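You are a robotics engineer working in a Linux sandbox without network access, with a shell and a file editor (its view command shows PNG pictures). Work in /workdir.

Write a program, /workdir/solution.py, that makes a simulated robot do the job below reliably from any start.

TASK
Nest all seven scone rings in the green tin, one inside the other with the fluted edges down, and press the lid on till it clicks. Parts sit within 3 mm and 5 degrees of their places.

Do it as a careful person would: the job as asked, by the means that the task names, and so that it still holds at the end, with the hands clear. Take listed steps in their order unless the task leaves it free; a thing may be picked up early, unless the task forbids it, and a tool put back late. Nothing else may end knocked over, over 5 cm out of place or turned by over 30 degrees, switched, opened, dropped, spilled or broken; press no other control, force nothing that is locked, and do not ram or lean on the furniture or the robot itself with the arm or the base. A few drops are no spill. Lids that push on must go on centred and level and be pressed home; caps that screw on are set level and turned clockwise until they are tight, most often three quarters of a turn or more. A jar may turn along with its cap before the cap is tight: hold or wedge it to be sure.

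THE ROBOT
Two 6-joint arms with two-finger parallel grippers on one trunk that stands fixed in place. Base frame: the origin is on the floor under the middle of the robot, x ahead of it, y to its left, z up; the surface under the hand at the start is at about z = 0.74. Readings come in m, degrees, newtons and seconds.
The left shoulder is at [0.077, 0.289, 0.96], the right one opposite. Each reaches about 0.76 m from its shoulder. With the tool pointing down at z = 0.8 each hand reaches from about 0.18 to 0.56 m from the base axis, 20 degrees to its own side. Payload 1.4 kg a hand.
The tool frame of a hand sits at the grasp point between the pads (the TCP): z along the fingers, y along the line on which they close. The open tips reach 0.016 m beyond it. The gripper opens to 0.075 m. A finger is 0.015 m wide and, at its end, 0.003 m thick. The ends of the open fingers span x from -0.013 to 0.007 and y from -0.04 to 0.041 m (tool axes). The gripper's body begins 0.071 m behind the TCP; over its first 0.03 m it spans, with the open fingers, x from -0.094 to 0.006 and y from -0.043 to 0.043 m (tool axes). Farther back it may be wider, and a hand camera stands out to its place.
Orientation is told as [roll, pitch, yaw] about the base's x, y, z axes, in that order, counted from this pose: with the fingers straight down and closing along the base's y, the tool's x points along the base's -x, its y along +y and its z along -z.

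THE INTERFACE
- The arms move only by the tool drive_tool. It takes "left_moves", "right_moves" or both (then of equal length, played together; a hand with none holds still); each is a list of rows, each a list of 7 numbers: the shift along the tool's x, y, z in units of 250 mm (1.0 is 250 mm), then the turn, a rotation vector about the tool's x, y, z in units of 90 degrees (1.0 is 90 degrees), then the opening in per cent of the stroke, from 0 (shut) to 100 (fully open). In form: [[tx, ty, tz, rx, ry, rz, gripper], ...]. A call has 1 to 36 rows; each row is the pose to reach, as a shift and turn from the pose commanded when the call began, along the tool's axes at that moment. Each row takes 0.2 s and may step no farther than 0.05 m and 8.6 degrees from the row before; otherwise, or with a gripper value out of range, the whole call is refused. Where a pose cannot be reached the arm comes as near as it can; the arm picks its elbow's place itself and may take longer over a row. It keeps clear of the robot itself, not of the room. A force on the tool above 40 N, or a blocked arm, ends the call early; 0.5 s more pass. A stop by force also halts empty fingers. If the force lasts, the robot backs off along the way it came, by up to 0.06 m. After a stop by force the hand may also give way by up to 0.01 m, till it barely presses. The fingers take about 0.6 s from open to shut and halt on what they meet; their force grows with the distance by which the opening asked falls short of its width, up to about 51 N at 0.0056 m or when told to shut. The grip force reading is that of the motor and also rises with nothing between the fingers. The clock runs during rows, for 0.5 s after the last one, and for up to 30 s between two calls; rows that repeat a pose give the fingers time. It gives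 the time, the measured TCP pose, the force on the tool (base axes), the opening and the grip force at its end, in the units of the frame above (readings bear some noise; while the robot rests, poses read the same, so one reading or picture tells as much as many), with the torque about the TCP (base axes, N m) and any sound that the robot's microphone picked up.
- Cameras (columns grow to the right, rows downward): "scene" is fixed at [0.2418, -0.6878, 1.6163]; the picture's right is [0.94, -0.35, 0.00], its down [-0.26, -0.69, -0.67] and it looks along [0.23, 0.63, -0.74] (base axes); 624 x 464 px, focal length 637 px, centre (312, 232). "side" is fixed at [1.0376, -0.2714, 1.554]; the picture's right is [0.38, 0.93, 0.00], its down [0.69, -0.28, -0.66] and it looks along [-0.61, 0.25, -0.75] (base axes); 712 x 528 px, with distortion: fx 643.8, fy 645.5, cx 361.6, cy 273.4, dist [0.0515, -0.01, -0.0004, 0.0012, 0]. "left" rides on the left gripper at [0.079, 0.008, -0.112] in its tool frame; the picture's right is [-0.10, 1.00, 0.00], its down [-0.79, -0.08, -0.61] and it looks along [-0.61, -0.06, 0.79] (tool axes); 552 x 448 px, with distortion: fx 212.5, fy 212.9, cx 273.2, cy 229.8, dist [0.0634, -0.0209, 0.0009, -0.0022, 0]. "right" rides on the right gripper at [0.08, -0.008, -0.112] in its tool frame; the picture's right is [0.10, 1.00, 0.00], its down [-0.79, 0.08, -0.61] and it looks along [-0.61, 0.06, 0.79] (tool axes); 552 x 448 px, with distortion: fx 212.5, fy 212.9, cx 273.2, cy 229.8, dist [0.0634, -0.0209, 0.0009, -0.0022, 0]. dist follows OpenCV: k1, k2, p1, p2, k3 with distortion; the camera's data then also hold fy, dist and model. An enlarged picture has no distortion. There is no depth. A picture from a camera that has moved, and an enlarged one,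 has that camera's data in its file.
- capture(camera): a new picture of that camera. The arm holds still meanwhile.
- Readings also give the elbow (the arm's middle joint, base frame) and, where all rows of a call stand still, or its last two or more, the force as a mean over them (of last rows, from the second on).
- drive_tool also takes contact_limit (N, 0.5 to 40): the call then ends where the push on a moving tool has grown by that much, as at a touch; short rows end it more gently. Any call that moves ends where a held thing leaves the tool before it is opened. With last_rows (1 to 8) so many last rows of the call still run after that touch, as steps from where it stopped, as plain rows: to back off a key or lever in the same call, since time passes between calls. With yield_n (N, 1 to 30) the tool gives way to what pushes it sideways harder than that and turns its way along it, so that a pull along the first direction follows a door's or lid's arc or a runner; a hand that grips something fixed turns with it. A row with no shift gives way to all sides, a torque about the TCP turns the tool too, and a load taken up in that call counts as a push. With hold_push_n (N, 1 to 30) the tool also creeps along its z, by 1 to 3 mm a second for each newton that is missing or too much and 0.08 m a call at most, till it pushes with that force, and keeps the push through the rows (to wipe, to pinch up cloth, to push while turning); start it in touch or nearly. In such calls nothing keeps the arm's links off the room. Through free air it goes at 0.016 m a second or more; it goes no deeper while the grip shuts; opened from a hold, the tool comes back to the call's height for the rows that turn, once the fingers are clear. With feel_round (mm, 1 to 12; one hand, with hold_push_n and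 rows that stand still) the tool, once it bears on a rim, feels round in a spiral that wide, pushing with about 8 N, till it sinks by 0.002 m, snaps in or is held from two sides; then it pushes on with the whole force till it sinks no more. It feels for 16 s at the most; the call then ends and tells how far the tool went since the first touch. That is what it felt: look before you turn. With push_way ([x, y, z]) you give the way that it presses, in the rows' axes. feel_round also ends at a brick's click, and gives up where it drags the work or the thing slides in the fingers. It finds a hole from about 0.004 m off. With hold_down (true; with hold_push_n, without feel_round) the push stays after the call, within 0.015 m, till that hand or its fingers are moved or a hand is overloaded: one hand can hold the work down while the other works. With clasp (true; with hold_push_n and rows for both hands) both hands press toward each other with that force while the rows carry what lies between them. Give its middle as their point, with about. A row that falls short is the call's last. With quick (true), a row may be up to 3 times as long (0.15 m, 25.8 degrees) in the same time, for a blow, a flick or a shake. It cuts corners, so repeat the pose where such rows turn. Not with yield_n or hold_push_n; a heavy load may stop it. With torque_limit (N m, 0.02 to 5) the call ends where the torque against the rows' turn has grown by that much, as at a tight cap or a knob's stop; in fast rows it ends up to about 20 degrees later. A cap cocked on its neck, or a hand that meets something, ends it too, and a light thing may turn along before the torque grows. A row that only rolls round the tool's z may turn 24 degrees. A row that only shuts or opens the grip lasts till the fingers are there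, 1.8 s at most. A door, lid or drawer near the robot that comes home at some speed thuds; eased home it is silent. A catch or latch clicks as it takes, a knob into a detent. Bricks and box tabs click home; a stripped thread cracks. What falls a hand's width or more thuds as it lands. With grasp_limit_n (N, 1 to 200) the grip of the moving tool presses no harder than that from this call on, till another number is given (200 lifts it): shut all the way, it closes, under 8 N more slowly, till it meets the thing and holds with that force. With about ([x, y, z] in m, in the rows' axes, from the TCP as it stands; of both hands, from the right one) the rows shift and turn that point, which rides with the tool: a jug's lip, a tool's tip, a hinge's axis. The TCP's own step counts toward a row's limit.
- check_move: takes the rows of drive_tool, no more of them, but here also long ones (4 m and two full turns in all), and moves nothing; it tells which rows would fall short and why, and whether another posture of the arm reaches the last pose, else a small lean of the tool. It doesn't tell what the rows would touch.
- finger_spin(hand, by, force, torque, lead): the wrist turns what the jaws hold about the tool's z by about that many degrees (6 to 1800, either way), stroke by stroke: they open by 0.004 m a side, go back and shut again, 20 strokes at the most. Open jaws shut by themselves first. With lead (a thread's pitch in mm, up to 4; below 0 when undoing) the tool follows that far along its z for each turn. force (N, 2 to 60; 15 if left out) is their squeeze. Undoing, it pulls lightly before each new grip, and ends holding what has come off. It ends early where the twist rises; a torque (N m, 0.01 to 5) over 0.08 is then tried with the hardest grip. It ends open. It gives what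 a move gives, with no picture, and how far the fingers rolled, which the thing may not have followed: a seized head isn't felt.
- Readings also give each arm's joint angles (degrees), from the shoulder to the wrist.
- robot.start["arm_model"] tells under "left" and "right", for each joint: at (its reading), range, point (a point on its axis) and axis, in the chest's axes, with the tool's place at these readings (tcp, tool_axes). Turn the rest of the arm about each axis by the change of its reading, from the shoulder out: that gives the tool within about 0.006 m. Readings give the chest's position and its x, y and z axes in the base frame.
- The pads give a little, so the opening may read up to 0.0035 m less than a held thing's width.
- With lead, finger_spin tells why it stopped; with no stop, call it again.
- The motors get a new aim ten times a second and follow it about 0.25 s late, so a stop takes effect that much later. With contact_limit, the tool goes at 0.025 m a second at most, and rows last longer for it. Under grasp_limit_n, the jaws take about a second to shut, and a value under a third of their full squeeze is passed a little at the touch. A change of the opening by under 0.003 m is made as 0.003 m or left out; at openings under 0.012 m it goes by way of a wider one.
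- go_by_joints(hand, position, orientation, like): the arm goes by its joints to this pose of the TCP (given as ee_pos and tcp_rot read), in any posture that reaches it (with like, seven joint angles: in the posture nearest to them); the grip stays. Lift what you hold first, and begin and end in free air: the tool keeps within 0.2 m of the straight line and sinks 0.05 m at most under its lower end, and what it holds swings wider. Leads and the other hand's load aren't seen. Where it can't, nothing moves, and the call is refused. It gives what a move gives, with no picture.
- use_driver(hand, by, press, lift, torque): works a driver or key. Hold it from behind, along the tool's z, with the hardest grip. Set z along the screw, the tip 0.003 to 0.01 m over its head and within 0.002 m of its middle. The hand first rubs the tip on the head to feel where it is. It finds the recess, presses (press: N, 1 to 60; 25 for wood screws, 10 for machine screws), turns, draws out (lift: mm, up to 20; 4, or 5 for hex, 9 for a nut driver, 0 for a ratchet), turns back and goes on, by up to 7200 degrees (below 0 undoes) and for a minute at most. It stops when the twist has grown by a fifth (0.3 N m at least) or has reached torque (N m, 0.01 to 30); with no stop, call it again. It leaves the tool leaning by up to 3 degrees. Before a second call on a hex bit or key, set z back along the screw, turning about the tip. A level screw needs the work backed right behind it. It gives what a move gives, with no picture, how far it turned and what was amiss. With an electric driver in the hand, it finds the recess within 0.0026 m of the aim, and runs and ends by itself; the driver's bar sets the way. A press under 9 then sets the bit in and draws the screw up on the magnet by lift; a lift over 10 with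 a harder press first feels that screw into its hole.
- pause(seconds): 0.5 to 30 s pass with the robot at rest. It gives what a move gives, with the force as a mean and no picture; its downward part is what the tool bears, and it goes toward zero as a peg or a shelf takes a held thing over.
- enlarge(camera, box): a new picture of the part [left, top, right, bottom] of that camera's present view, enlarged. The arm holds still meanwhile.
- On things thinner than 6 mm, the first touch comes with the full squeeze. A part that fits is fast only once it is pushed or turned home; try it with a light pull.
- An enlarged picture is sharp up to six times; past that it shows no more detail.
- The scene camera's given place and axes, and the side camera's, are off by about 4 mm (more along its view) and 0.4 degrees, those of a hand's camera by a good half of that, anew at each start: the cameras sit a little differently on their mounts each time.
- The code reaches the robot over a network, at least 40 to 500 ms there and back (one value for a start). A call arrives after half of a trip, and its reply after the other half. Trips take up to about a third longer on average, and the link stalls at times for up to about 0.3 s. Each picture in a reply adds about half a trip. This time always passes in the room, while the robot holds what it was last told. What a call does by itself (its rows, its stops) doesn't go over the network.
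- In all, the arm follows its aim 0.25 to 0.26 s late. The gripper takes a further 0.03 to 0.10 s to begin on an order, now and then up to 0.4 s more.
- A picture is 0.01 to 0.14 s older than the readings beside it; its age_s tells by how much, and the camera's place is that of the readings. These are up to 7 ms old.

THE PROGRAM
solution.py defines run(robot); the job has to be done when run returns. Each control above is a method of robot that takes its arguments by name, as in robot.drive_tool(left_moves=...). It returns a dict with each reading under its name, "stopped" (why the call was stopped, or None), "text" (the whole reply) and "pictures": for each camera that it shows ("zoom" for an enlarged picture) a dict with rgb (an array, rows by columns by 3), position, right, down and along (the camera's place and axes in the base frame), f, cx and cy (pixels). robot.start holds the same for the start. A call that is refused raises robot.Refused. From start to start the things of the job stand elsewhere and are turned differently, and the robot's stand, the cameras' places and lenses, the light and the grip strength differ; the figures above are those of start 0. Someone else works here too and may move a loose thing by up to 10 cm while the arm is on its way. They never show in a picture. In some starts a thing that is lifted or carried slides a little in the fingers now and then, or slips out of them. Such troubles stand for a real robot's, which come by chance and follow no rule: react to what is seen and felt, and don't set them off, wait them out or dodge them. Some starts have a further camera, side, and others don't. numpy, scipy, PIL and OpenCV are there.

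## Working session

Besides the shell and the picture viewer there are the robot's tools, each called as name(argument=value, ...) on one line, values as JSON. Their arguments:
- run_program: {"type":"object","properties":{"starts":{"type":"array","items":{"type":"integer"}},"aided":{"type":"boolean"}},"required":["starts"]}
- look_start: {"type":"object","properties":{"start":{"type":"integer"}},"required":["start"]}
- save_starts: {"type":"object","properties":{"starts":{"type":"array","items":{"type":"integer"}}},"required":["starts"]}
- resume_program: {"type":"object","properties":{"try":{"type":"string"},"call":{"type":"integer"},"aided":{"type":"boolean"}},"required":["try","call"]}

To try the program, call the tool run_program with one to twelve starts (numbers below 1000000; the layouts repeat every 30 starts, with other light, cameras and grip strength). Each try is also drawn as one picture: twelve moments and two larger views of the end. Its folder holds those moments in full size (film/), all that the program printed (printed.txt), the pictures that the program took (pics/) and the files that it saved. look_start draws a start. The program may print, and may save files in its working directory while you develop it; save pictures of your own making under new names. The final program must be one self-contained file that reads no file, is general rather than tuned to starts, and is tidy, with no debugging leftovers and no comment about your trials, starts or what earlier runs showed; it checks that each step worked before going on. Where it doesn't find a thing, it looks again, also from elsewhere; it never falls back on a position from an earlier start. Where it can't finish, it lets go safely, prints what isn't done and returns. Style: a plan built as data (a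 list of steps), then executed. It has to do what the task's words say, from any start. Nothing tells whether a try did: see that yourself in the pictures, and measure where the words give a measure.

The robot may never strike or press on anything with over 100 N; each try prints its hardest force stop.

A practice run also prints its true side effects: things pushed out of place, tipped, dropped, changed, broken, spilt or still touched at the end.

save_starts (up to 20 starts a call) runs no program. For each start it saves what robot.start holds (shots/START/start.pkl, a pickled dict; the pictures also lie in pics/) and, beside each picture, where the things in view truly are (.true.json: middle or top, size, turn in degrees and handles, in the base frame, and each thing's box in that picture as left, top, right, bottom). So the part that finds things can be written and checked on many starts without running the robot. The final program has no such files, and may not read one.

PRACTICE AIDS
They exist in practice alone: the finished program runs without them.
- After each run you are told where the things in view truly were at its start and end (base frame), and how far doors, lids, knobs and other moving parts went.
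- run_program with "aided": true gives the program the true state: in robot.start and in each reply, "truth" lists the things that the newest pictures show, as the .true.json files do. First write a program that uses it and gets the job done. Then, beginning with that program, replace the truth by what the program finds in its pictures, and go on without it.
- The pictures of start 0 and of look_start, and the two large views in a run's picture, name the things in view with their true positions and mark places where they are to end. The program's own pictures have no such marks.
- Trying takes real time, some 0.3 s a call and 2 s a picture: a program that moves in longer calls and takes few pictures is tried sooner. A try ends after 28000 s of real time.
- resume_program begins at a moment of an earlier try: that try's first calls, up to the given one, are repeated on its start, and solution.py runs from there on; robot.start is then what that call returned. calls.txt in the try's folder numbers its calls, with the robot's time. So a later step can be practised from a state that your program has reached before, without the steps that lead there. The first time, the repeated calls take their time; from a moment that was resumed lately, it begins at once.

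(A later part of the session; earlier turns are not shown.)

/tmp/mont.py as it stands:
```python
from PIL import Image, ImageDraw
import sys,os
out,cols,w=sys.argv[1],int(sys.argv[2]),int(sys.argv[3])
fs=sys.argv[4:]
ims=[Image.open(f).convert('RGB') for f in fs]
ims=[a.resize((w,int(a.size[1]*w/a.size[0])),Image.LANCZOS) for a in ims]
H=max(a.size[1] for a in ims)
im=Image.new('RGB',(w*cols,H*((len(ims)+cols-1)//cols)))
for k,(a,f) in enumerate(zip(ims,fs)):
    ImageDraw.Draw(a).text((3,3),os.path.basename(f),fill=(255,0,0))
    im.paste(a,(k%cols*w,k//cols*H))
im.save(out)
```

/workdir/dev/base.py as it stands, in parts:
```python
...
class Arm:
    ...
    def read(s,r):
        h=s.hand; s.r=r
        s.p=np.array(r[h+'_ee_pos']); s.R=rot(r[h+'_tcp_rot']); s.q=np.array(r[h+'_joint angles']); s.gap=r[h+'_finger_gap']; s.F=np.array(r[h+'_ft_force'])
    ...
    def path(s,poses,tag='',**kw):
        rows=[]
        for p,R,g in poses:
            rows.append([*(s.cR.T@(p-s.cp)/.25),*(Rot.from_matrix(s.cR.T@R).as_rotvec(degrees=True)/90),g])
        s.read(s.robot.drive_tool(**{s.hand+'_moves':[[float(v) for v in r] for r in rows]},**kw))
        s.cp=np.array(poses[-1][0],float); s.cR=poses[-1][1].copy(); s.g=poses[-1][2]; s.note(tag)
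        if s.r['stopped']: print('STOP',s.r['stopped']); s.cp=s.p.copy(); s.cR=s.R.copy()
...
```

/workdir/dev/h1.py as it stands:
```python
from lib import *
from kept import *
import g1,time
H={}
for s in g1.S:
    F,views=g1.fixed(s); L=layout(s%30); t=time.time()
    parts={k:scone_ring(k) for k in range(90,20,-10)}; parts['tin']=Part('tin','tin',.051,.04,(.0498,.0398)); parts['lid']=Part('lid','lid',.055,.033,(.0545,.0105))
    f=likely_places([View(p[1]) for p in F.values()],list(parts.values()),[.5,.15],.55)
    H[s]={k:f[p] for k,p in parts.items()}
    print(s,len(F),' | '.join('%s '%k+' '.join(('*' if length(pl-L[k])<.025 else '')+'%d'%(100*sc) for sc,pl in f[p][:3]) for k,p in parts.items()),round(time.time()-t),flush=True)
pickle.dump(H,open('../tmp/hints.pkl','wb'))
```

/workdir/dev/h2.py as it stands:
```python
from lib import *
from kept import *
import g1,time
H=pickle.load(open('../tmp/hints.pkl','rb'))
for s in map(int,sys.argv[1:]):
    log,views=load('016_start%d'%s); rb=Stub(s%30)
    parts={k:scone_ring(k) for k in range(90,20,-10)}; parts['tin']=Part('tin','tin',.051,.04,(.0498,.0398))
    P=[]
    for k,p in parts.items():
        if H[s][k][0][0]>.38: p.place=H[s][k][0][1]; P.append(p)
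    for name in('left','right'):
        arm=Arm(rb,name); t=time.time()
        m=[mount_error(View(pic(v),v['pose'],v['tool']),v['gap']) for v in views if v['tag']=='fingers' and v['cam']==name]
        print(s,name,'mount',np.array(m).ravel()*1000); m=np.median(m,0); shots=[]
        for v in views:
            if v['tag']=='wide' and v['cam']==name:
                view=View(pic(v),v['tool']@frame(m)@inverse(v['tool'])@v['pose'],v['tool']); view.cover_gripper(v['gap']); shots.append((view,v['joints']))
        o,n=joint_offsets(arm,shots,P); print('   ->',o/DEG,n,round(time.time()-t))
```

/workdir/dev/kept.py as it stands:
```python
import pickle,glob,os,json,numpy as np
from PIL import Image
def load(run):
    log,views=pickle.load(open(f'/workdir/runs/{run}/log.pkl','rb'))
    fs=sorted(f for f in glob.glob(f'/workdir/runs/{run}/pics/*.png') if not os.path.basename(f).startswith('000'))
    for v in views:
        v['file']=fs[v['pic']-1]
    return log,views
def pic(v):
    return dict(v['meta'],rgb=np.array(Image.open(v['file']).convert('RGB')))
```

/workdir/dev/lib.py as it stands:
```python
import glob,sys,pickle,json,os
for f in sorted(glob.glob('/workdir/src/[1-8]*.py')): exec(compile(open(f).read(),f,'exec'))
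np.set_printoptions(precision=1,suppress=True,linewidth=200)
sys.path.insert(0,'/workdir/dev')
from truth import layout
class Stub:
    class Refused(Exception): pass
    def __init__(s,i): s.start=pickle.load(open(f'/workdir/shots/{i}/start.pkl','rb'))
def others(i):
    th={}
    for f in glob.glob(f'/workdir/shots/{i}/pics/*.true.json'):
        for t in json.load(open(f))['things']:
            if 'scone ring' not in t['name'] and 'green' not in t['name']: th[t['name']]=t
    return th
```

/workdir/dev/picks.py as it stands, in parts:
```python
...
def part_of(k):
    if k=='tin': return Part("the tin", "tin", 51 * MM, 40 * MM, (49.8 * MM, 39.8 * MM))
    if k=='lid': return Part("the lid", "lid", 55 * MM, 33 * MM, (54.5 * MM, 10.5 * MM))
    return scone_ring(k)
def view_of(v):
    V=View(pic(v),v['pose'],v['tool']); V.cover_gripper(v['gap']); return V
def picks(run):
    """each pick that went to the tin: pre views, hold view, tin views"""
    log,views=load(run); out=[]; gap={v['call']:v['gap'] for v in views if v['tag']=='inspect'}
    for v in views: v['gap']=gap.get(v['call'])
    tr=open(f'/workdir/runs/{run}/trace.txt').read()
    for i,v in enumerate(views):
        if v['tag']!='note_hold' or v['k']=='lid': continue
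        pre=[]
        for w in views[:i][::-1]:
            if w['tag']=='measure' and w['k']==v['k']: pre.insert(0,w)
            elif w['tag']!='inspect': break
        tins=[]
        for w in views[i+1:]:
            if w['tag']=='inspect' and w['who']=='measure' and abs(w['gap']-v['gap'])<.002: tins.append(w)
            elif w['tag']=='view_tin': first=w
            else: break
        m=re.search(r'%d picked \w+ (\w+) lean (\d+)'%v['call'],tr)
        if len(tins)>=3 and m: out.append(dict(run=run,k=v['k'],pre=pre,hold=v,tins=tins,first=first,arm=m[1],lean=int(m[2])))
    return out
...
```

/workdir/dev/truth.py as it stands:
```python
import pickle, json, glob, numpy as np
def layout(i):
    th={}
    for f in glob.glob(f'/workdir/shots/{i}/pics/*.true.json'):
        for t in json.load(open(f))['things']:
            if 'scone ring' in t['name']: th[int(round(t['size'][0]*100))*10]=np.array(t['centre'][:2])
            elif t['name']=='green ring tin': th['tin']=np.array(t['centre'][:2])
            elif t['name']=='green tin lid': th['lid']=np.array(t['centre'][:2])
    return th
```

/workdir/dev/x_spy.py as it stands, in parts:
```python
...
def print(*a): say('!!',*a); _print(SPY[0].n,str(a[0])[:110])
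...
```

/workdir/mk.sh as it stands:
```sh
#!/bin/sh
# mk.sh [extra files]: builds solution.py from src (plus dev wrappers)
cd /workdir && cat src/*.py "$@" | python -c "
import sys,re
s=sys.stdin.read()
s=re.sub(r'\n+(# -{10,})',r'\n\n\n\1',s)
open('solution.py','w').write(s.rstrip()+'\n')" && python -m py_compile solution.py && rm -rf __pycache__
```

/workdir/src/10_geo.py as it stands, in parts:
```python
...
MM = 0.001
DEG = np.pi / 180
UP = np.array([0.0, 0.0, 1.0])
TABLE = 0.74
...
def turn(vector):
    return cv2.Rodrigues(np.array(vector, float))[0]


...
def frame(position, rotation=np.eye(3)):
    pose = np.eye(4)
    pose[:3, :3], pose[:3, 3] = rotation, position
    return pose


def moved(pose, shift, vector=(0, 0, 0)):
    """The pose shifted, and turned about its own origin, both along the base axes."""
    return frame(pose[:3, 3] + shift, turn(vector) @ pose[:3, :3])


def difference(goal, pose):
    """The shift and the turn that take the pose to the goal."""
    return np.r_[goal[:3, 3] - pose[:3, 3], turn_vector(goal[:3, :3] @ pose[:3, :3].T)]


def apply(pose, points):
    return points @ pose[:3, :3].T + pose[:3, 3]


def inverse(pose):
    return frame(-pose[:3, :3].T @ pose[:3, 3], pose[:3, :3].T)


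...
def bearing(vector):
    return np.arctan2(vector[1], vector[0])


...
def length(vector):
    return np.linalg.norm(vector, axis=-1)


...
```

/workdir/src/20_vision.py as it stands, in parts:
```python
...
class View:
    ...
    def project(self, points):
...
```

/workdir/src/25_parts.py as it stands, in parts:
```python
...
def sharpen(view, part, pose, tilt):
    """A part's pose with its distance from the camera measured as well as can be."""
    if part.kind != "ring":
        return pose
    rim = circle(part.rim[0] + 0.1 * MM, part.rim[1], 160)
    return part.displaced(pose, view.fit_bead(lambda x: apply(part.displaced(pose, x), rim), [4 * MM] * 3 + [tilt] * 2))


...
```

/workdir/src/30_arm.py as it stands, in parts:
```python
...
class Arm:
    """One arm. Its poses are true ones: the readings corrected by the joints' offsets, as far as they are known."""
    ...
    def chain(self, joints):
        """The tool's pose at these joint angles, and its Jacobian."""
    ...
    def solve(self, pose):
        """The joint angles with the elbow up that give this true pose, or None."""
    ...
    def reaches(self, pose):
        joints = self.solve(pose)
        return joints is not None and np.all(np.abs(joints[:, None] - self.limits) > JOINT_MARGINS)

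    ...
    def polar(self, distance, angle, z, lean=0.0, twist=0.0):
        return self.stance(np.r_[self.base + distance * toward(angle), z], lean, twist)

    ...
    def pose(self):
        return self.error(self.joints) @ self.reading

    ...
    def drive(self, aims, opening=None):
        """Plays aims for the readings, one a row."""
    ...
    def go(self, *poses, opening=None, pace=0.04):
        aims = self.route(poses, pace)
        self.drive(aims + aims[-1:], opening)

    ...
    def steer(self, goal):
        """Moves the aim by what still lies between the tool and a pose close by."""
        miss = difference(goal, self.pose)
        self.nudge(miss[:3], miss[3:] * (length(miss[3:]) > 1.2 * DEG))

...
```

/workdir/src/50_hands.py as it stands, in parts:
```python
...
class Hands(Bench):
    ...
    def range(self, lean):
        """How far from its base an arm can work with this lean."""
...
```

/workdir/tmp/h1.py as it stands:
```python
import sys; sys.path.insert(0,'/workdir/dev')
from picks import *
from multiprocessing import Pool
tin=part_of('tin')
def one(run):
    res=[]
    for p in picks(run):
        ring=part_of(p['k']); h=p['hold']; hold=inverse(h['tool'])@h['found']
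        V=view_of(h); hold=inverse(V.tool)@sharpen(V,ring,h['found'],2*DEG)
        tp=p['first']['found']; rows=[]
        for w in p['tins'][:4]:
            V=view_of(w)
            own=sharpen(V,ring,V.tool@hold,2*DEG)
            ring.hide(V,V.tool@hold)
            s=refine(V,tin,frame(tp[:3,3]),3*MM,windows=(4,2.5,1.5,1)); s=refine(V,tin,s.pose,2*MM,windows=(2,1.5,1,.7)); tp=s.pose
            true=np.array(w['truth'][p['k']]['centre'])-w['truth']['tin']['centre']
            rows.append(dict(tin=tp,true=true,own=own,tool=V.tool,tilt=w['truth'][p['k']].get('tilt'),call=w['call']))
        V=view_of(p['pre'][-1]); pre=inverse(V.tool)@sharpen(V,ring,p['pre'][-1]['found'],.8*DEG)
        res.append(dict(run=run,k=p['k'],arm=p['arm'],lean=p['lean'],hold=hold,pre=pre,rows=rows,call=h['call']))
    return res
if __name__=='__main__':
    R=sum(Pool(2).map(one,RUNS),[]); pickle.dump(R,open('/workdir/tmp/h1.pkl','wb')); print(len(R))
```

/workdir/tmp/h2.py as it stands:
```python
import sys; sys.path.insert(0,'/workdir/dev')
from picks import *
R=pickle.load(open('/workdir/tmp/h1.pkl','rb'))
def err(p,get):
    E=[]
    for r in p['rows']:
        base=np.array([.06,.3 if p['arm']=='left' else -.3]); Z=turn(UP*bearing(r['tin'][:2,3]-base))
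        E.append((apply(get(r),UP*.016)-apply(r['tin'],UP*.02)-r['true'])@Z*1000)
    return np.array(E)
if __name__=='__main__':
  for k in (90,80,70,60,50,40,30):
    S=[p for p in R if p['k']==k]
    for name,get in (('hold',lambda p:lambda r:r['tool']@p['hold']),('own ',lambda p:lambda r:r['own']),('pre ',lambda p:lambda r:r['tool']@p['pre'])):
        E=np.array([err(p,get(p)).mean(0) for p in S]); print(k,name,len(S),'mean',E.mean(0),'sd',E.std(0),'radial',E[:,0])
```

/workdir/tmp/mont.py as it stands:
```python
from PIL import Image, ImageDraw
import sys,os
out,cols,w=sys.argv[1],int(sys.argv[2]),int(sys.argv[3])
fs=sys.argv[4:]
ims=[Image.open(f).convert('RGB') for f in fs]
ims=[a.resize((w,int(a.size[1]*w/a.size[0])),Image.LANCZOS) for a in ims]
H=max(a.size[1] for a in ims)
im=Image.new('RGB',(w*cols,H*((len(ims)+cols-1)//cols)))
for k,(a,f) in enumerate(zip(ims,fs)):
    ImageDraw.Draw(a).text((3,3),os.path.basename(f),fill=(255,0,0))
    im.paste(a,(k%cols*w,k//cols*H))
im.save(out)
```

```bash
cd /workdir; sed -i "s/w\['who'\]=='measure' and abs/w['who']=='view_tin' and abs/" dev/picks.py; time python tmp/h1.py;  python tmp/h2.py
```

```text
72
90 hold 13 mean [-0.8 -0.1  0.5] sd [0.5 0.5 0.4] radial [-0.6 -0.9 -0.3 -1.6 -0.5 -0.9  0.5 -0.6 -0.9 -1.4 -0.8 -1.6 -0.5]
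90 own  13 mean [-0.3 -0.1  0.3] sd [0.7 0.2 0.4] radial [-0.8 -0.7  0.2 -0.8 -0.2  0.8  0.6  0.3 -1.1 -0.5 -0.2 -1.6 -0.5]
90 pre  13 mean [-0.2  0.  -1.1] sd [1.  1.2 0.7] radial [-0.3  0.9 -0.2 -0.2  1.  -2.   1.1 -0.4  0.  -1.2 -0.6 -1.8  1.1]
80 hold 11 mean [-0.9  0.4  0.3] sd [0.8 0.8 0.3] radial [-0.6 -0.7 -0.3 -0.8 -2.1 -0.7  0.7 -1.3 -1.3 -1.  -2.1]
80 own  11 mean [-0.9  0.4  0.2] sd [0.8 0.6 0.4] radial [-0.6 -0.6 -0.4 -0.9 -1.5  0.   0.6 -2.1 -1.1 -0.7 -2.3]
80 pre  11 mean [ 0.6  0.3 -2. ] sd [1.1 0.6 1.1] radial [-0.1  1.5  0.9 -0.1  0.8  0.4  3.3 -0.9  0.  -0.8  1.4]
70 hold 11 mean [-0.7 -0.4  0.3] sd [1.  0.7 0.6] radial [-0.2 -2.   0.3 -2.4 -0.7  0.1 -0.6  0.3 -0.6 -2.4  0.3]
70 own  11 mean [-0.2 -0.2  0.1] sd [1.1 0.5 0.7] radial [-0.8 -1.   0.1 -2.  -0.8  0.4 -0.3 -0.2 -0.2 -0.1  2.6]
70 pre  11 mean [ 0.1 -0.3 -1.5] sd [1.2 0.7 1.3] radial [-0.9  0.5  2.  -1.6  0.3  0.9  1.6  0.9  0.1 -1.7 -0.8]
60 hold 9 mean [-0.   0.2 -0.1] sd [0.6 0.4 0.4] radial [-0.3 -0.4  0.7 -0.   0.2 -1.   0.7  0.7 -0.6]
60 own  9 mean [-0.2  0.2  0. ] sd [0.5 0.4 0.4] radial [-0.5 -0.   0.8 -0.6 -0.5 -0.4  0.3  0.2 -1.1]
60 pre  9 mean [ 0.3  0.3 -0.8] sd [0.5 0.5 0.7] radial [-0.5  1.4  0.5  0.6  0.5 -0.   0.4  0.6 -0.4]
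50 hold 9 mean [-0.2  0.   0. ] sd [0.5 0.3 0.3] radial [-1.1 -0.9  0.5 -0.4 -0.5  0.   0.5 -0.2 -0.1]
50 own  9 mean [-0.4  0.1  0.2] sd [0.6 0.3 0.3] radial [-1.6 -0.8  0.5 -0.8 -0.9 -0.1  0.  -0.  -0. ]
50 pre  9 mean [ 0.2 -0.3 -0.3] sd [0.6 0.7 0.8] radial [ 0.3  0.4  0.6 -0.8 -0.8  1.   1.   0.   0.4]
40 hold 10 mean [-0.3  0.  -0. ] sd [0.7 0.5 0.4] radial [-0.9 -1.4  0.4  0.1 -0.7 -0.5  0.3 -0.2  1.  -0.7]
40 own  10 mean [-0.4  0.1  0.1] sd [0.5 0.5 0.3] radial [-0.9 -1.1  0.1 -0.6 -1.  -0.8 -0.2  0.1 -0.1  0.4]
40 pre  10 mean [-0.2 -0.2 -0.8] sd [0.7 0.7 0.8] radial [ 0.   0.9  0.5 -0.  -0.9 -1.  -0.  -1.4 -0.7  0.2]
30 hold 9 mean [-0.5  0.1  0.1] sd [0.9 0.6 0.6] radial [-1.6  1.  -0.9 -0.3 -0.1  0.4 -0.1 -1.5 -1.3]
30 own  9 mean [-0.1  0.2 -0. ] sd [1.  0.6 0.5] radial [-1.   1.3  1.5 -0.4 -0.7  0.7 -0.7 -0.  -1.6]
30 pre  9 mean [ 0.6 -0.2 -1.1] sd [1.3 0.7 0.8] radial [ 0.4  4.   0.2 -0.2  0.1  1.1 -0.7  0.2 -0.2]
real	0m16.809s
user	0m30.039s
sys	0m0.415s
```

```bash
cd /workdir; cat > dev/x_steer.py <<'E'

import pickle
SLACK = np.array([0.14, 0.33, 0.08, 0.15, 0.23, 0.16]) * DEG
LEAST_STEP = np.array([0.1, 0.6, 0, 0, 0, 0.5]) * DEG
def steer2(self, goal, point, least=LEAST_STEP, slack=SLACK, rowlen=0.008, hold=1, lead=True):
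    model = self.chain(self.joints + self.offsets)[0]
    target = goal @ inverse(self.pose) @ model @ frame(point)
    free = np.ones(6, bool)
    for _ in range(2):
        step = np.zeros(6)
        for _ in range(4):
            reached, jacobian = self.chain(self.joints + self.offsets + step)
            jacobian[:3] += np.cross(jacobian[3:].T, reached[:3, :3] @ point).T
            weights = np.array([1, 1, 0.5, 0.04, 0.04, 0.02])
            step[free] += np.linalg.lstsq(jacobian[:, free] * weights[:, None], difference(target, reached @ frame(point)) * weights)[0]
        free &= np.abs(step) >= least
    lag = slack * np.tanh(step / (0.1 * DEG))
    fix = inverse(self.chain(self.joints)[0]) @ self.reading
    count = 2 + int(length(difference(goal, self.pose)[:3]) / rowlen)
    before = self.joints; r0=self.reading
    e0 = np.linalg.solve(self.chain(self.joints)[1], difference(self.aim, self.reading))
    aims = [self.chain(self.joints + (lag if lead else e0 + (lag - e0) * share) + step * share)[0] @ fix for share in np.arange(1, count + 1) / count]
    self.drive(aims + aims[-1:] * hold)
    return dict(step=step/DEG, lag=lag/DEG, e0=e0/DEG, dq=(self.joints-before)/DEG, e=np.linalg.solve(self.chain(self.joints)[1], difference(self.aim, self.reading))/DEG,q=self.joints/DEG)
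def run(robot):
    try: run2(robot)
    except Exception as e: print(repr(e))
def run2(robot):
    rng=np.random.default_rng(int(abs(robot.start['left_ee_pos'][0])*1e4)); out=[]
    arms={n:Arm(robot,n) for n in ('left','right')}
    arms['left'].go(arms['left'].polar(.2,0,.96))
    arm=arms['right']; point=np.array([0,0,.035])
    variants=dict(old=None,new={},slow=dict(rowlen=.003),ramp=dict(lead=False),nohold=dict(hold=0),j1=dict(least=np.array([.25,.8,0,0,0,.5])*DEG))
    for dist,lean in ((.545,22),(.48,12),(.38,12)):
        arm.go(arm.polar(.35,15*DEG,.93,lean*DEG),opening=0)
        for name,kw in variants.items():
            ang=rng.uniform(10,20)*DEG; d=dist+rng.uniform(-.01,0)
            arm.go(arm.polar(d+rng.uniform(-.08,0),ang+rng.uniform(-.2,.2),.885,lean*DEG),arm.polar(d,ang,.885,lean*DEG))
            for i,h in enumerate([50,43,43,34,25,16,12,12]):
                goal=arm.polar(d,ang,.825+h*MM,lean*DEG); info={}
                if kw is None: arm.steer(goal)
                else: info=steer2(arm,goal,point,**kw)
                miss=difference(arm.pose@frame(point),goal@frame(point)); Z=turn(UP*ang)
                out.append(dict(dist=dist,name=name,i=i,miss=np.r_[miss[:3]@Z*1000,miss[3:]@Z/DEG],**info))
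    pickle.dump(out,open('steer.pkl','wb'))
E
./mk.sh dev/x_steer.py; python - <<'E'
exec(open('/workdir/dev/lib.py').read())
exec(open('/workdir/dev/x_steer.py').read())
a=Arm(Stub(14),'right'); p=a.polar(.545,.2,.86,22*DEG); a.joints=a.solve(p); a.reading=a.aim=a.chain(a.joints)[0]; a.drive=lambda aims:print(len(aims))
for d in ([0,0,-.008],[.002,0,0],[0,.001,0],[0.006,.002,-.008]): print({k:v.round(2).tolist() for k,v in steer2(a,moved(a.pose,np.array(d)),np.array([0,0,.035])).items() if k in('step','lag')})
E
```

```text
4
{'step': [0.0, 0.0, 1.83, -1.86, -0.0, 0.0], 'lag': [0.0, 0.0, 0.08, -0.15, -0.0, 0.0]}
3
{'step': [0.0, 0.81, -1.53, 0.72, 0.11, 0.0], 'lag': [0.0, 0.33, -0.08, 0.15, 0.18, 0.0]}
3
{'step': [0.1, 0.0, 0.01, -0.05, 0.0, 0.0], 'lag': [0.11, 0.0, 0.01, -0.07, 0.0, 0.0]}
4
{'step': [0.0, 2.66, -3.23, 0.57, -0.21, 0.0], 'lag': [0.0, 0.33, -0.08, 0.15, -0.22, 0.0]}
```

run_program(starts=[74,60,73,77,70,67], aided=true)

```text
start 74: the program ran to its end; ended at 234 s after 166 calls; force stops 0; side effects: none; picture: runs/023_start74/film.png
truly, at the start (base frame, m): green ring tin middle [0.577, -0.123, 0.76], turned 19.0 degrees; fluted scone ring middle [0.431, -0.156, 0.756], turned 60.0 degrees; fluted scone ring middle [0.486, -0.002, 0.756], turned -67.0 degrees; fluted scone ring middle [0.317, -0.052, 0.756], turned -79.0 degrees; fluted scone ring middle [0.352, 0.033, 0.756], turned -24.0 degrees; fluted scone ring middle [0.527, -0.265, 0.756], turned -55.0 degrees; fluted scone ring middle [0.369, 0.234, 0.756], turned 155.0 degrees; fluted scone ring middle [0.324, -0.28, 0.756], turned -93.0 degrees; green tin lid middle [0.653, 0.226, 0.757], turned -90.0 degrees
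truly, at the end (base frame, m): green ring tin middle [0.577, -0.123, 0.76], turned 19.0 degrees; fluted scone ring middle [0.431, -0.156, 0.756], turned 60.0 degrees; fluted scone ring middle [0.486, -0.002, 0.756], turned -67.0 degrees; fluted scone ring middle [0.317, -0.052, 0.756], turned -79.0 degrees; fluted scone ring middle [0.352, 0.033, 0.756], turned -24.0 degrees; fluted scone ring middle [0.527, -0.265, 0.756], turned -55.0 degrees; fluted scone ring middle [0.369, 0.234, 0.756], turned 155.0 degrees; fluted scone ring middle [0.324, -0.28, 0.756], turned -93.0 degrees; green tin lid middle [0.653, 0.226, 0.757], turned -90.0 degrees; leaflet middle [0.778, -0.088, 0.873], turned -90.0 degrees; spare oven door middle [0.497, -0.623, 0.78], turned -90.0 degrees

start 60: the program ran to its end; ended at 223 s after 166 calls; force stops 0; side effects: none; picture: runs/023_start60/film.png
truly, at the start (base frame, m): green ring tin middle [0.57, -0.084, 0.76], turned 64.0 degrees; fluted scone ring middle [0.469, 0.092, 0.756], turned -120.0 degrees; fluted scone ring middle [0.453, -0.088, 0.756], turned 61.0 degrees; fluted scone ring middle [0.545, -0.24, 0.756], turned -2.0 degrees; fluted scone ring middle [0.556, 0.062, 0.756], turned 126.0 degrees; fluted scone ring middle [0.435, -0.206, 0.756], turned 17.0 degrees; fluted scone ring middle [0.341, -0.055, 0.756], turned 58.0 degrees; fluted scone ring middle [0.489, -0.33, 0.756], turned -93.0 degrees; green tin lid middle [0.576, 0.2, 0.757], turned -4.0 degrees
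truly, at the end (base frame, m): green ring tin middle [0.57, -0.084, 0.76], turned 64.0 degrees; fluted scone ring middle [0.469, 0.092, 0.756], turned -120.0 degrees; fluted scone ring middle [0.453, -0.088, 0.756], turned 61.0 degrees; fluted scone ring middle [0.573, -0.308, 0.756], turned 0.0 degrees; fluted scone ring middle [0.556, 0.062, 0.756], turned 126.0 degrees; fluted scone ring middle [0.435, -0.206, 0.756], turned 17.0 degrees; fluted scone ring middle [0.341, -0.055, 0.756], turned 58.0 degrees; fluted scone ring middle [0.489, -0.33, 0.756], turned -93.0 degrees; green tin lid middle [0.576, 0.2, 0.757], turned -4.0 degrees; leaflet middle [0.794, -0.075, 0.873], turned -90.0 degrees

start 73: the program ran to its end; ended at 263 s after 166 calls; force stops 0; side effects: none; picture: runs/023_start73/film.png
truly, at the start (base frame, m): green ring tin middle [0.372, -0.196, 0.76], turned -89.0 degrees; fluted scone ring middle [0.517, 0.159, 0.756], turned -168.0 degrees; fluted scone ring middle [0.31, -0.005, 0.756], turned -125.0 degrees; fluted scone ring middle [0.503, -0.108, 0.756], turned -65.0 degrees; fluted scone ring middle [0.414, 0.188, 0.756], turned 108.0 degrees; fluted scone ring middle [0.481, 0.061, 0.756], turned -142.0 degrees; fluted scone ring middle [0.617, 0.093, 0.756], turned 102.0 degrees; fluted scone ring middle [0.56, -0.214, 0.756], turned 15.0 degrees; green tin lid middle [0.428, 0.326, 0.757], turned -120.0 degrees
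truly, at the end (base frame, m): green ring tin middle [0.372, -0.196, 0.76], turned -89.0 degrees; fluted scone ring middle [0.517, 0.159, 0.756], turned -168.0 degrees; fluted scone ring middle [0.31, -0.005, 0.756], turned -125.0 degrees; fluted scone ring middle [0.503, -0.108, 0.756], turned -65.0 degrees; fluted scone ring middle [0.414, 0.188, 0.756], turned 108.0 degrees; fluted scone ring middle [0.481, 0.061, 0.756], turned -142.0 degrees; fluted scone ring middle [0.617, 0.093, 0.756], turned 102.0 degrees; fluted scone ring middle [0.56, -0.214, 0.756], turned 15.0 degrees; green tin lid middle [0.428, 0.326, 0.757], turned -120.0 degrees; spare oven door middle [0.497, -0.523, 0.78], turned -90.0 degrees; leaflet middle [0.794, 0.025, 0.873], turned -90.0 degrees

start 77: the program ran to its end; ended at 223 s after 166 calls; force stops 0; side effects: none; picture: runs/023_start77/film.png
truly, at the start (base frame, m): green ring tin middle [0.597, -0.14, 0.76], turned 167.0 degrees; fluted scone ring middle [0.391, -0.008, 0.756], turned 103.0 degrees; fluted scone ring middle [0.414, 0.064, 0.756], turned -82.0 degrees; fluted scone ring middle [0.457, -0.185, 0.756], turned -170.0 degrees; fluted scone ring middle [0.398, 0.154, 0.756], turned -174.0 degrees; fluted scone ring middle [0.39, -0.092, 0.756], turned -124.0 degrees; fluted scone ring middle [0.583, 0.082, 0.756], turned 45.0 degrees; fluted scone ring middle [0.524, -0.345, 0.756], turned -163.0 degrees; green tin lid middle [0.583, 0.291, 0.757], turned 13.0 degrees; spare oven door middle [0.497, -0.623, 0.78], turned -90.0 degrees; black pivot nut middle [0.421, -0.732, 0.797], turned -90.0 degrees; brass keeper nut middle [0.389, -0.782, 0.8], turned -90.0 degrees; latch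 keeper middle [0.421, -0.782, 0.784], turned -90.0 degrees; brass keeper nut middle [0.453, -0.782, 0.8], turned -90.0 degrees; new latch middle [0.421, -0.788, 0.799], turned -90.0 degrees
truly, at the end (base frame, m): green ring tin middle [0.597, -0.14, 0.76], turned 167.0 degrees; fluted scone ring middle [0.391, -0.008, 0.756], turned 103.0 degrees; fluted scone ring middle [0.414, 0.064, 0.756], turned -82.0 degrees; fluted scone ring middle [0.457, -0.185, 0.756], turned -170.0 degrees; fluted scone ring middle [0.398, 0.154, 0.756], turned -174.0 degrees; fluted scone ring middle [0.39, -0.092, 0.756], turned -124.0 degrees; fluted scone ring middle [0.583, 0.082, 0.756], turned 45.0 degrees; fluted scone ring middle [0.524, -0.345, 0.756], turned -163.0 degrees; green tin lid middle [0.583, 0.291, 0.757], turned 13.0 degrees; leaflet middle [0.794, -0.075, 0.873], turned -90.0 degrees

start 70: the program ran to its end; ended at 221 s after 166 calls; force stops 0; side effects: none; picture: runs/023_start70/film.png
truly, at the start (base frame, m): green ring tin middle [0.48, -0.116, 0.76], turned -50.0 degrees; fluted scone ring middle [0.46, 0.148, 0.756], turned 120.0 degrees; fluted scone ring middle [0.309, -0.079, 0.756], turned 54.0 degrees; fluted scone ring middle [0.609, -0.194, 0.756], turned -133.0 degrees; fluted scone ring middle [0.611, -0.064, 0.756], turned -75.0 degrees; fluted scone ring middle [0.413, -0.325, 0.756], turned -119.0 degrees; fluted scone ring middle [0.487, 0.049, 0.756], turned -70.0 degrees; fluted scone ring middle [0.607, -0.334, 0.756], turned -132.0 degrees; green tin lid middle [0.571, 0.292, 0.757], turned 109.0 degrees
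truly, at the end (base frame, m): green ring tin middle [0.48, -0.116, 0.76], turned -50.0 degrees; fluted scone ring middle [0.46, 0.148, 0.756], turned 120.0 degrees; fluted scone ring middle [0.309, -0.079, 0.756], turned 54.0 degrees; fluted scone ring middle [0.609, -0.194, 0.756], turned -133.0 degrees; fluted scone ring middle [0.611, -0.064, 0.756], turned -75.0 degrees; fluted scone ring middle [0.413, -0.325, 0.756], turned -119.0 degrees; fluted scone ring middle [0.487, 0.049, 0.756], turned -70.0 degrees; fluted scone ring middle [0.607, -0.334, 0.756], turned -132.0 degrees; green tin lid middle [0.571, 0.292, 0.757], turned 109.0 degrees; leaflet middle [0.794, -0.075, 0.873], turned -90.0 degrees; spare oven door middle [0.497, -0.623, 0.78], turned -90.0 degrees

start 67: the program ran to its end; ended at 276 s after 166 calls; force stops 0; side effects: none; picture: runs/023_start67/film.png
truly, at the start (base frame, m): green ring tin middle [0.527, -0.07, 0.76], turned -89.0 degrees; fluted scone ring middle [0.475, 0.132, 0.756], turned -145.0 degrees; fluted scone ring middle [0.485, 0.233, 0.756], turned -128.0 degrees; fluted scone ring middle [0.546, -0.192, 0.756], turned 162.0 degrees; fluted scone ring middle [0.266, 0.005, 0.756], turned 171.0 degrees; fluted scone ring middle [0.386, 0.02, 0.756], turned -49.0 degrees; fluted scone ring middle [0.638, -0.061, 0.756], turned -93.0 degrees; fluted scone ring middle [0.321, -0.211, 0.756], turned 128.0 degrees; green tin lid middle [0.351, 0.244, 0.757], turned 92.0 degrees; spare oven door middle [0.497, -0.623, 0.78], turned -90.0 degrees; black pivot nut middle [0.421, -0.732, 0.797], turned -90.0 degrees; brass keeper nut middle [0.389, -0.782, 0.8], turned -90.0 degrees; latch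 keeper middle [0.421, -0.782, 0.784], turned -90.0 degrees; brass keeper nut middle [0.453, -0.782, 0.8], turned -90.0 degrees; new latch middle [0.421, -0.788, 0.799], turned -90.0 degrees
truly, at the end (base frame, m): green ring tin middle [0.527, -0.07, 0.76], turned -89.0 degrees; fluted scone ring middle [0.475, 0.132, 0.756], turned -145.0 degrees; fluted scone ring middle [0.485, 0.233, 0.756], turned -128.0 degrees; fluted scone ring middle [0.546, -0.192, 0.756], turned 162.0 degrees; fluted scone ring middle [0.266, 0.005, 0.756], turned 171.0 degrees; fluted scone ring middle [0.386, 0.02, 0.756], turned -49.0 degrees; fluted scone ring middle [0.638, -0.061, 0.756], turned -93.0 degrees; fluted scone ring middle [0.321, -0.211, 0.756], turned 128.0 degrees; green tin lid middle [0.351, 0.244, 0.757], turned 92.0 degrees; leaflet middle [0.792, -0.042, 0.873], turned -90.0 degrees; spare oven door middle [0.497, -0.623, 0.78], turned -90.0 degrees
```

```bash
cd /workdir; cat > tmp/s1.py <<'E'
import sys,pickle,numpy as np,glob
np.set_printoptions(precision=2,suppress=True,linewidth=200)
O=sum([pickle.load(open(f,'rb')) for f in glob.glob(f'/workdir/runs/{sys.argv[1]}*/steer.pkl')],[])
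for d in sorted({o['dist'] for o in O}):
    for n in dict.fromkeys(o['name'] for o in O):
        M=np.array([o['miss'] for o in O if o['dist']==d and o['name']==n and o['i']>=2])
        print(d,'%7s'%n,len(M),'mean',M.mean(0)[:3],'rms',np.sqrt((M**2).mean(0))[:5],'max',np.abs(M).max(0)[:3])
    S=[o for o in O if o['dist']==d and 'step' in o]
    for j in range(5):
        st=np.array([o['step'][j] for o in S]); e=np.array([o['e'][j] for o in S]); dq=np.array([o['dq'][j] for o in S])
        print('   J',j+1,' '.join('%s n%d err %.2f+-%.2f'%(t,m.sum(),(dq-st)[m].mean(),(dq-st)[m].std()) for t,m in (('0',st==0),('+s',(st>0)&(st<.3)),('-s',(st<0)&(st>-.3)),('+',st>=.3),('-',st<=-.3)) if m.sum()>2))
E
python tmp/s1.py 023
```

```text
0.38     old 36 mean [ 0.09 -0.04 -0.05] rms [0.84 0.47 1.   0.14 0.28] max [1.79 1.37 2.27]
0.38     new 36 mean [-0.15  0.39  0.58] rms [0.81 0.65 0.88 0.12 0.26] max [1.61 1.48 2.2 ]
0.38    slow 36 mean [-0.3  0.4 -0. ] rms [0.99 0.58 1.02 0.13 0.25] max [2.29 1.38 2.27]
0.38    ramp 36 mean [-0.18  0.38  0.29] rms [0.74 0.53 0.93 0.12 0.26] max [1.96 1.22 1.98]
0.38  nohold 36 mean [0.01 0.14 0.61] rms [0.81 0.59 1.11 0.11 0.24] max [2.09 1.74 2.71]
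0.38      j1 36 mean [-0.21  0.52  0.14] rms [0.84 0.79 0.86 0.22 0.39] max [2.24 1.66 2.03]
   J 1 0 n156 err 0.05+-0.08 +s n8 err 0.06+-0.06 -s n68 err 0.04+-0.09 - n6 err 0.16+-0.15
   J 2 0 n106 err 0.01+-0.08 + n134 err -0.08+-0.18
   J 3 +s n39 err 0.02+-0.24 -s n20 err 0.10+-0.21 + n175 err -0.05+-0.31 - n6 err 0.20+-0.32
   J 4 +s n14 err 0.01+-0.19 -s n27 err 0.07+-0.19 + n3 err -0.26+-0.13 - n196 err 0.09+-0.27
   J 5 +s n137 err -0.01+-0.11 -s n90 err -0.01+-0.11 + n7 err -0.17+-0.14 - n6 err 0.10+-0.10
0.48     old 36 mean [ 0.02 -0.04 -0.09] rms [0.86 0.52 1.76 0.1  0.27] max [2.17 1.19 3.95]
0.48     new 36 mean [-0.    0.22  0.62] rms [0.78 0.61 1.19 0.13 0.25] max [2.09 1.41 2.97]
0.48    slow 36 mean [0.1  0.2  0.79] rms [0.78 0.52 1.52 0.13 0.28] max [1.8  1.92 4.07]
0.48    ramp 36 mean [-0.09  0.21  0.37] rms [1.   0.68 1.53 0.14 0.27] max [2.43 1.79 3.1 ]
0.48  nohold 36 mean [-0.05  0.19  0.48] rms [0.88 0.47 1.38 0.16 0.24] max [2.06 1.03 3.58]
0.48      j1 36 mean [-0.13  0.25  0.62] rms [1.14 0.52 1.64 0.25 0.33] max [2.61 1.27 3.47]
   J 1 0 n175 err 0.02+-0.08 +s n14 err 0.07+-0.05 -s n47 err 0.02+-0.09 + n3 err -0.05+-0.03
   J 2 0 n157 err 0.03+-0.13 + n82 err -0.21+-0.21
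   J 3 +s n26 err -0.02+-0.27 -s n23 err 0.17+-0.25 + n177 err -0.09+-0.45 - n14 err 0.45+-0.36
   J 4 +s n15 err -0.06+-0.12 -s n27 err 0.02+-0.24 + n5 err -0.23+-0.24 - n193 err 0.09+-0.33
   J 5 +s n125 err -0.01+-0.10 -s n105 err -0.01+-0.10 + n5 err -0.09+-0.14 - n5 err 0.02+-0.07
0.545     old 36 mean [ 0.02  0.03 -0.07] rms [1.95 0.46 4.77 0.08 0.49] max [ 4.16  1.14 10.37]
0.545     new 36 mean [-0.1   0.07  0.17] rms [0.92 0.54 1.87 0.12 0.26] max [1.89 1.19 4.27]
0.545    slow 36 mean [-0.27  0.12  0.24] rms [0.98 0.64 2.01 0.14 0.3 ] max [2.76 1.83 4.87]
0.545    ramp 36 mean [-0.27  0.18  0.14] rms [1.1  0.57 1.77 0.13 0.23] max [2.48 1.44 3.52]
0.545  nohold 36 mean [-0.13 -0.2   0.17] rms [1.11 0.91 2.24 0.12 0.31] max [2.87 2.61 5.37]
0.545      j1 36 mean [-0.41  0.28 -0.33] rms [1.2  0.97 2.17 0.26 0.34] max [2.89 1.93 5.54]
   J 1 0 n176 err 0.01+-0.08 +s n20 err 0.02+-0.08 -s n37 err 0.02+-0.09 + n4 err 0.02+-0.05 - n3 err 0.19+-0.10
   J 2 0 n179 err 0.03+-0.17 + n42 err -0.27+-0.26 - n19 err 0.50+-0.33
   J 3 +s n14 err -0.04+-0.47 -s n14 err 0.29+-0.50 + n189 err -0.06+-0.61 - n23 err 0.28+-0.61
   J 4 +s n13 err -0.04+-0.33 -s n16 err 0.02+-0.31 + n16 err -0.05+-0.44 - n195 err 0.08+-0.42
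   J 5 +s n108 err -0.01+-0.12 -s n103 err 0.03+-0.11 + n15 err -0.13+-0.19 - n14 err -0.02+-0.12
```

```bash
cd /workdir
ls shots/0/pics; python tmp/mont.py tmp/a.png 3 520 shots/{0,4,9,12,20,28}/pics/000_scene.png
```

```text
000_left.json
000_left.png
000_left.true.json
000_right.json
000_right.png
000_right.true.json
000_scene.json
000_scene.png
000_scene.true.json
000_side.json
000_side.png
000_side.true.json
```

View /workdir/tmp/a.png

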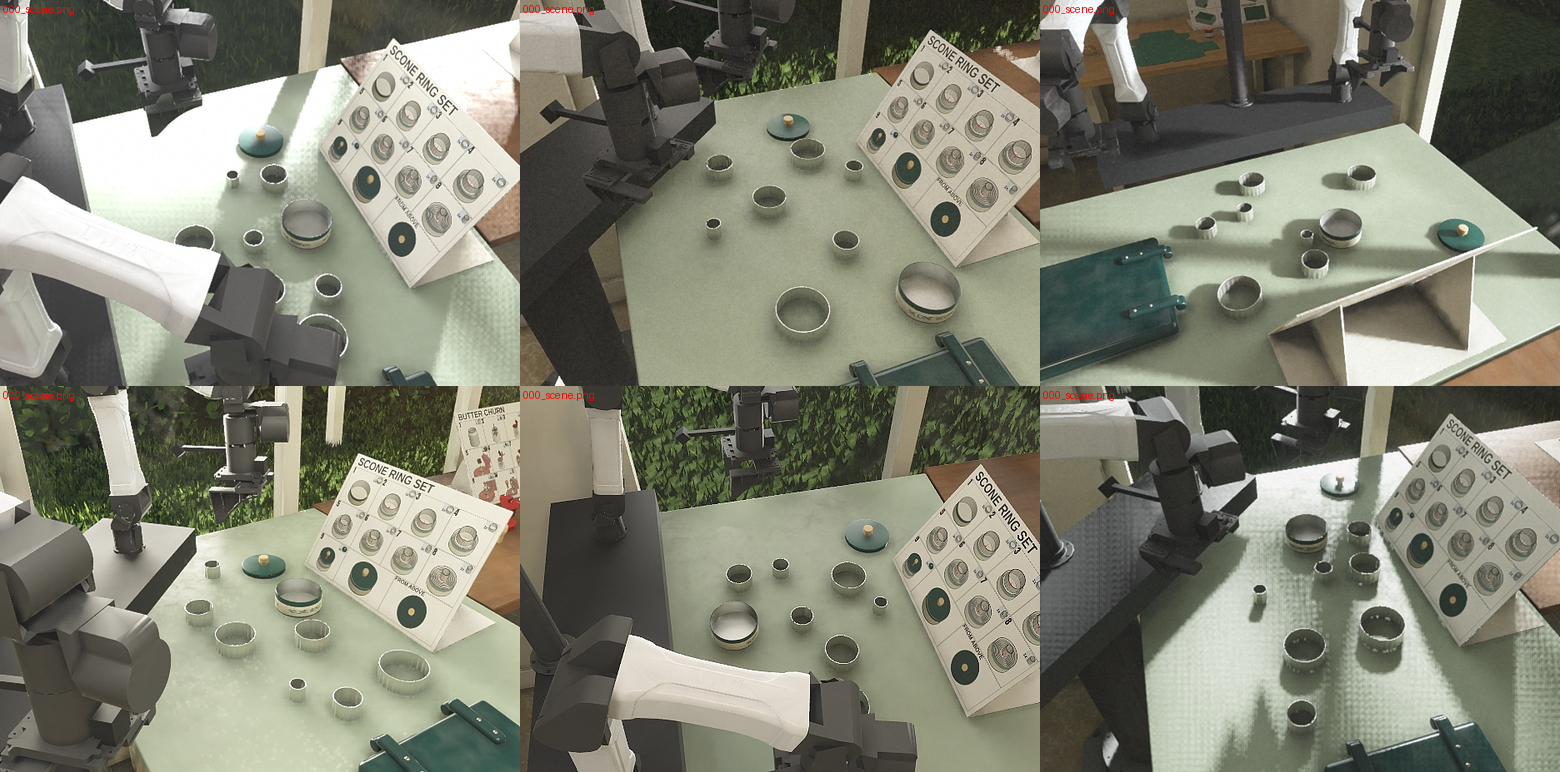

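View /workdir/start0/pics/000_side.png

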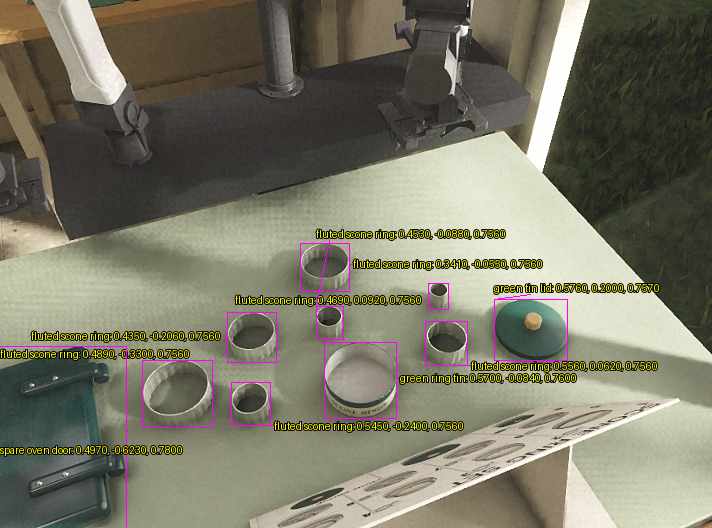

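```bash
cd /workdir; cat > tmp/h3.py <<'E'
import sys; sys.path.insert(0,'/workdir/tmp')
from h2 import *
for wall in (0,1):
  for lo,hi in ((0,13),(13,21),(21,25),(25,45)):
    S=[p for p in R if (p['k']>65)==wall and lo<p['lean']<hi]
    if not S: continue
    o=''
    for name,get in (('hold',lambda p:lambda r:r['tool']@p['hold']),('own ',lambda p:lambda r:r['own'])):
        E=np.array([err(p,get(p)).mean(0) for p in S]); 
        T=np.array([np.mean([(get(p)(r)[:3,2]@turn(UP*bearing(r['tin'][:2,3]-[.06,.3 if p['arm']=='left' else -.3])))[:2]/DEG for r in p['rows']],0) for p in S])
        o+=f' | {name} mean {E.mean(0)} sd {E.std(0)} tilt mean {T.mean(0)} sd {T.std(0)}'
    print('wall' if wall else 'out',lo,hi,len(S),o,'true tilt %.1f'%np.sqrt(np.mean([r['tilt']**2 for p in S for r in p['rows']])))
E
python tmp/h3.py; cat > tmp/r1.py <<'E'
exec(open('/workdir/dev/lib.py').read())
a=Arm(Stub(0),'left')
for lean in range(-12,50,6):
    ok=[d for d in np.arange(.2,.72,.01) if all(a.reaches(a.polar(d,0,TABLE+z,lean*DEG)) for z in (.035,.11))]
    print(lean,round(min(ok),2),round(max(ok),2), [ (a.solve(a.polar(d,0,TABLE+.07,lean*DEG))/DEG).round()[1:4].tolist() for d in (min(ok),max(ok))])
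print(a.limits/DEG)
E
python tmp/r1.py
```

```text
out 0 13 21  | hold mean [-0.1  0.2 -0.1] sd [0.7 0.4 0.4] tilt mean [-0.1  0. ] sd [0.2 0.1] | own  mean [-0.4  0.2  0.1] sd [0.6 0.4 0.3] tilt mean [ 0.3 -0. ] sd [0.4 0.3] true tilt 0.9
out 13 21 5  | hold mean [-0.2  0.3  0.2] sd [0.7 0.3 0.4] tilt mean [-0.   0.1] sd [0.1 0.1] | own  mean [-0.3  0.4  0.3] sd [0.5 0.3 0.2] tilt mean [0.2 0.1] sd [0.3 0.2] true tilt 1.3
out 21 25 6  | hold mean [-0.8 -0.4  0.2] sd [0.4 0.2 0.4] tilt mean [-0.1 -0.1] sd [0.2 0.1] | own  mean [-0.  -0.4 -0.1] sd [0.8 0.3 0.4] tilt mean [-0.2  0.2] sd [0.4 0.3] true tilt 0.8
out 25 45 5  | hold mean [-0.4 -0.1  0.2] sd [0.9 0.6 0.6] tilt mean [0.  0.1] sd [0.1 0.1] | own  mean [-0.2  0.1  0.1] sd [1.  0.6 0.6] tilt mean [-0.8 -0.1] sd [0.9 0.3] true tilt 1.6
wall 0 13 15  | hold mean [-0.6  0.2  0.4] sd [0.6 0.5 0.5] tilt mean [-0. -0.] sd [0.2 0.1] | own  mean [-0.3  0.1  0.1] sd [0.5 0.2 0.4] tilt mean [0.1 0.2] sd [0.5 0.6] true tilt 1.1
wall 13 21 8  | hold mean [-0.9 -0.   0.4] sd [1.  0.6 0.3] tilt mean [ 0.  -0.1] sd [0.3 0.2] | own  mean [-0.8 -0.2  0.6] sd [0.9 0.5 0.3] tilt mean [-0.3 -0.1] sd [1.4 0.4] true tilt 1.9
wall 21 25 6  | hold mean [-1.1 -1.   0.3] sd [0.8 0.6 0.5] tilt mean [-0.1 -0.1] sd [0.1 0.1] | own  mean [-0.5 -0.6  0. ] sd [0.4 0.2 0.3] tilt mean [-0.3  0.1] sd [0.4 0.3] true tilt 0.8
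wall 25 45 6  | hold mean [-0.8  0.3  0.2] sd [0.8 0.6 0.5] tilt mean [ 0.1 -0. ] sd [0.2 0.1] | own  mean [-0.5  0.7  0.1] sd [1.6 0.5 0.8] tilt mean [-0.2  0. ] sd [0.7 0.4] true tilt 1.0
-12 0.2 0.39 [[20.0, 127.0, 45.0], [57.0, 63.0, 72.0]]
-6 0.2 0.43 [[14.0, 133.0, 39.0], [61.0, 53.0, 72.0]]
0 0.2 0.46 [[8.0, 138.0, 34.0], [62.0, 49.0, 69.0]]
6 0.2 0.49 [[3.0, 143.0, 28.0], [64.0, 45.0, 65.0]]
12 0.2 0.52 [[-3.0, 149.0, 22.0], [66.0, 41.0, 61.0]]
18 0.2 0.54 [[-9.0, 154.0, 16.0], [64.0, 46.0, 53.0]]
24 0.21 0.57 [[-12.0, 158.0, 10.0], [66.0, 42.0, 48.0]]
30 0.24 0.59 [[-8.0, 158.0, 0.0], [64.0, 47.0, 38.0]]
36 0.26 0.62 [[-6.0, 160.0, -9.0], [68.0, 43.0, 33.0]]
42 0.29 0.64 [[-1.0, 159.0, -21.0], [67.0, 47.0, 24.0]]
48 0.31 0.67 [[4.0, 161.0, -32.0], [72.0, 40.0, 20.0]]
[[-148.  173.]
 [ -88.  118.]
 [   2.  175.]
 [ -88.   88.]
 [   2.  178.]
 [-118.  118.]]
```

```bash
cd /workdir; cat > tmp/f1.py <<'E'
import sys; sys.path.insert(0,'/workdir/dev')
from picks import *
ims=[]
P=picks('019_start66')
for p in P:
    w=p['pre'][1]; V=view_of(w); ring=part_of(p['k']); pose=sharpen(V,ring,w['found'],.8*DEG)
    eye=apply(inverse(pose),V.pose[:3,3]); near=bearing(eye)
    th=near+np.linspace(-np.pi,np.pi,1400); rr=ring.radius+np.linspace(4,-6,100)*MM
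    pts=apply(pose,np.dstack([rr[:,None]*np.cos(th),rr[:,None]*np.sin(th),np.zeros((100,1400))]))
    im=cv2.remap(V.picture['rgb'][...,::-1],V.project(pts).astype(np.float32),None,cv2.INTER_LINEAR)
    im=cv2.normalize(im,None,0,255,cv2.NORM_MINMAX); im[40,::6]=(0,0,255); im[60,::12]=(255,0,0); cv2.putText(im,str(p['k']),(4,14),0,.5,(0,0,255)); ims.append(im)
cv2.imwrite('/workdir/tmp/a.png',np.vstack(ims))
E
python tmp/f1.py
```

```text
(no output)
```

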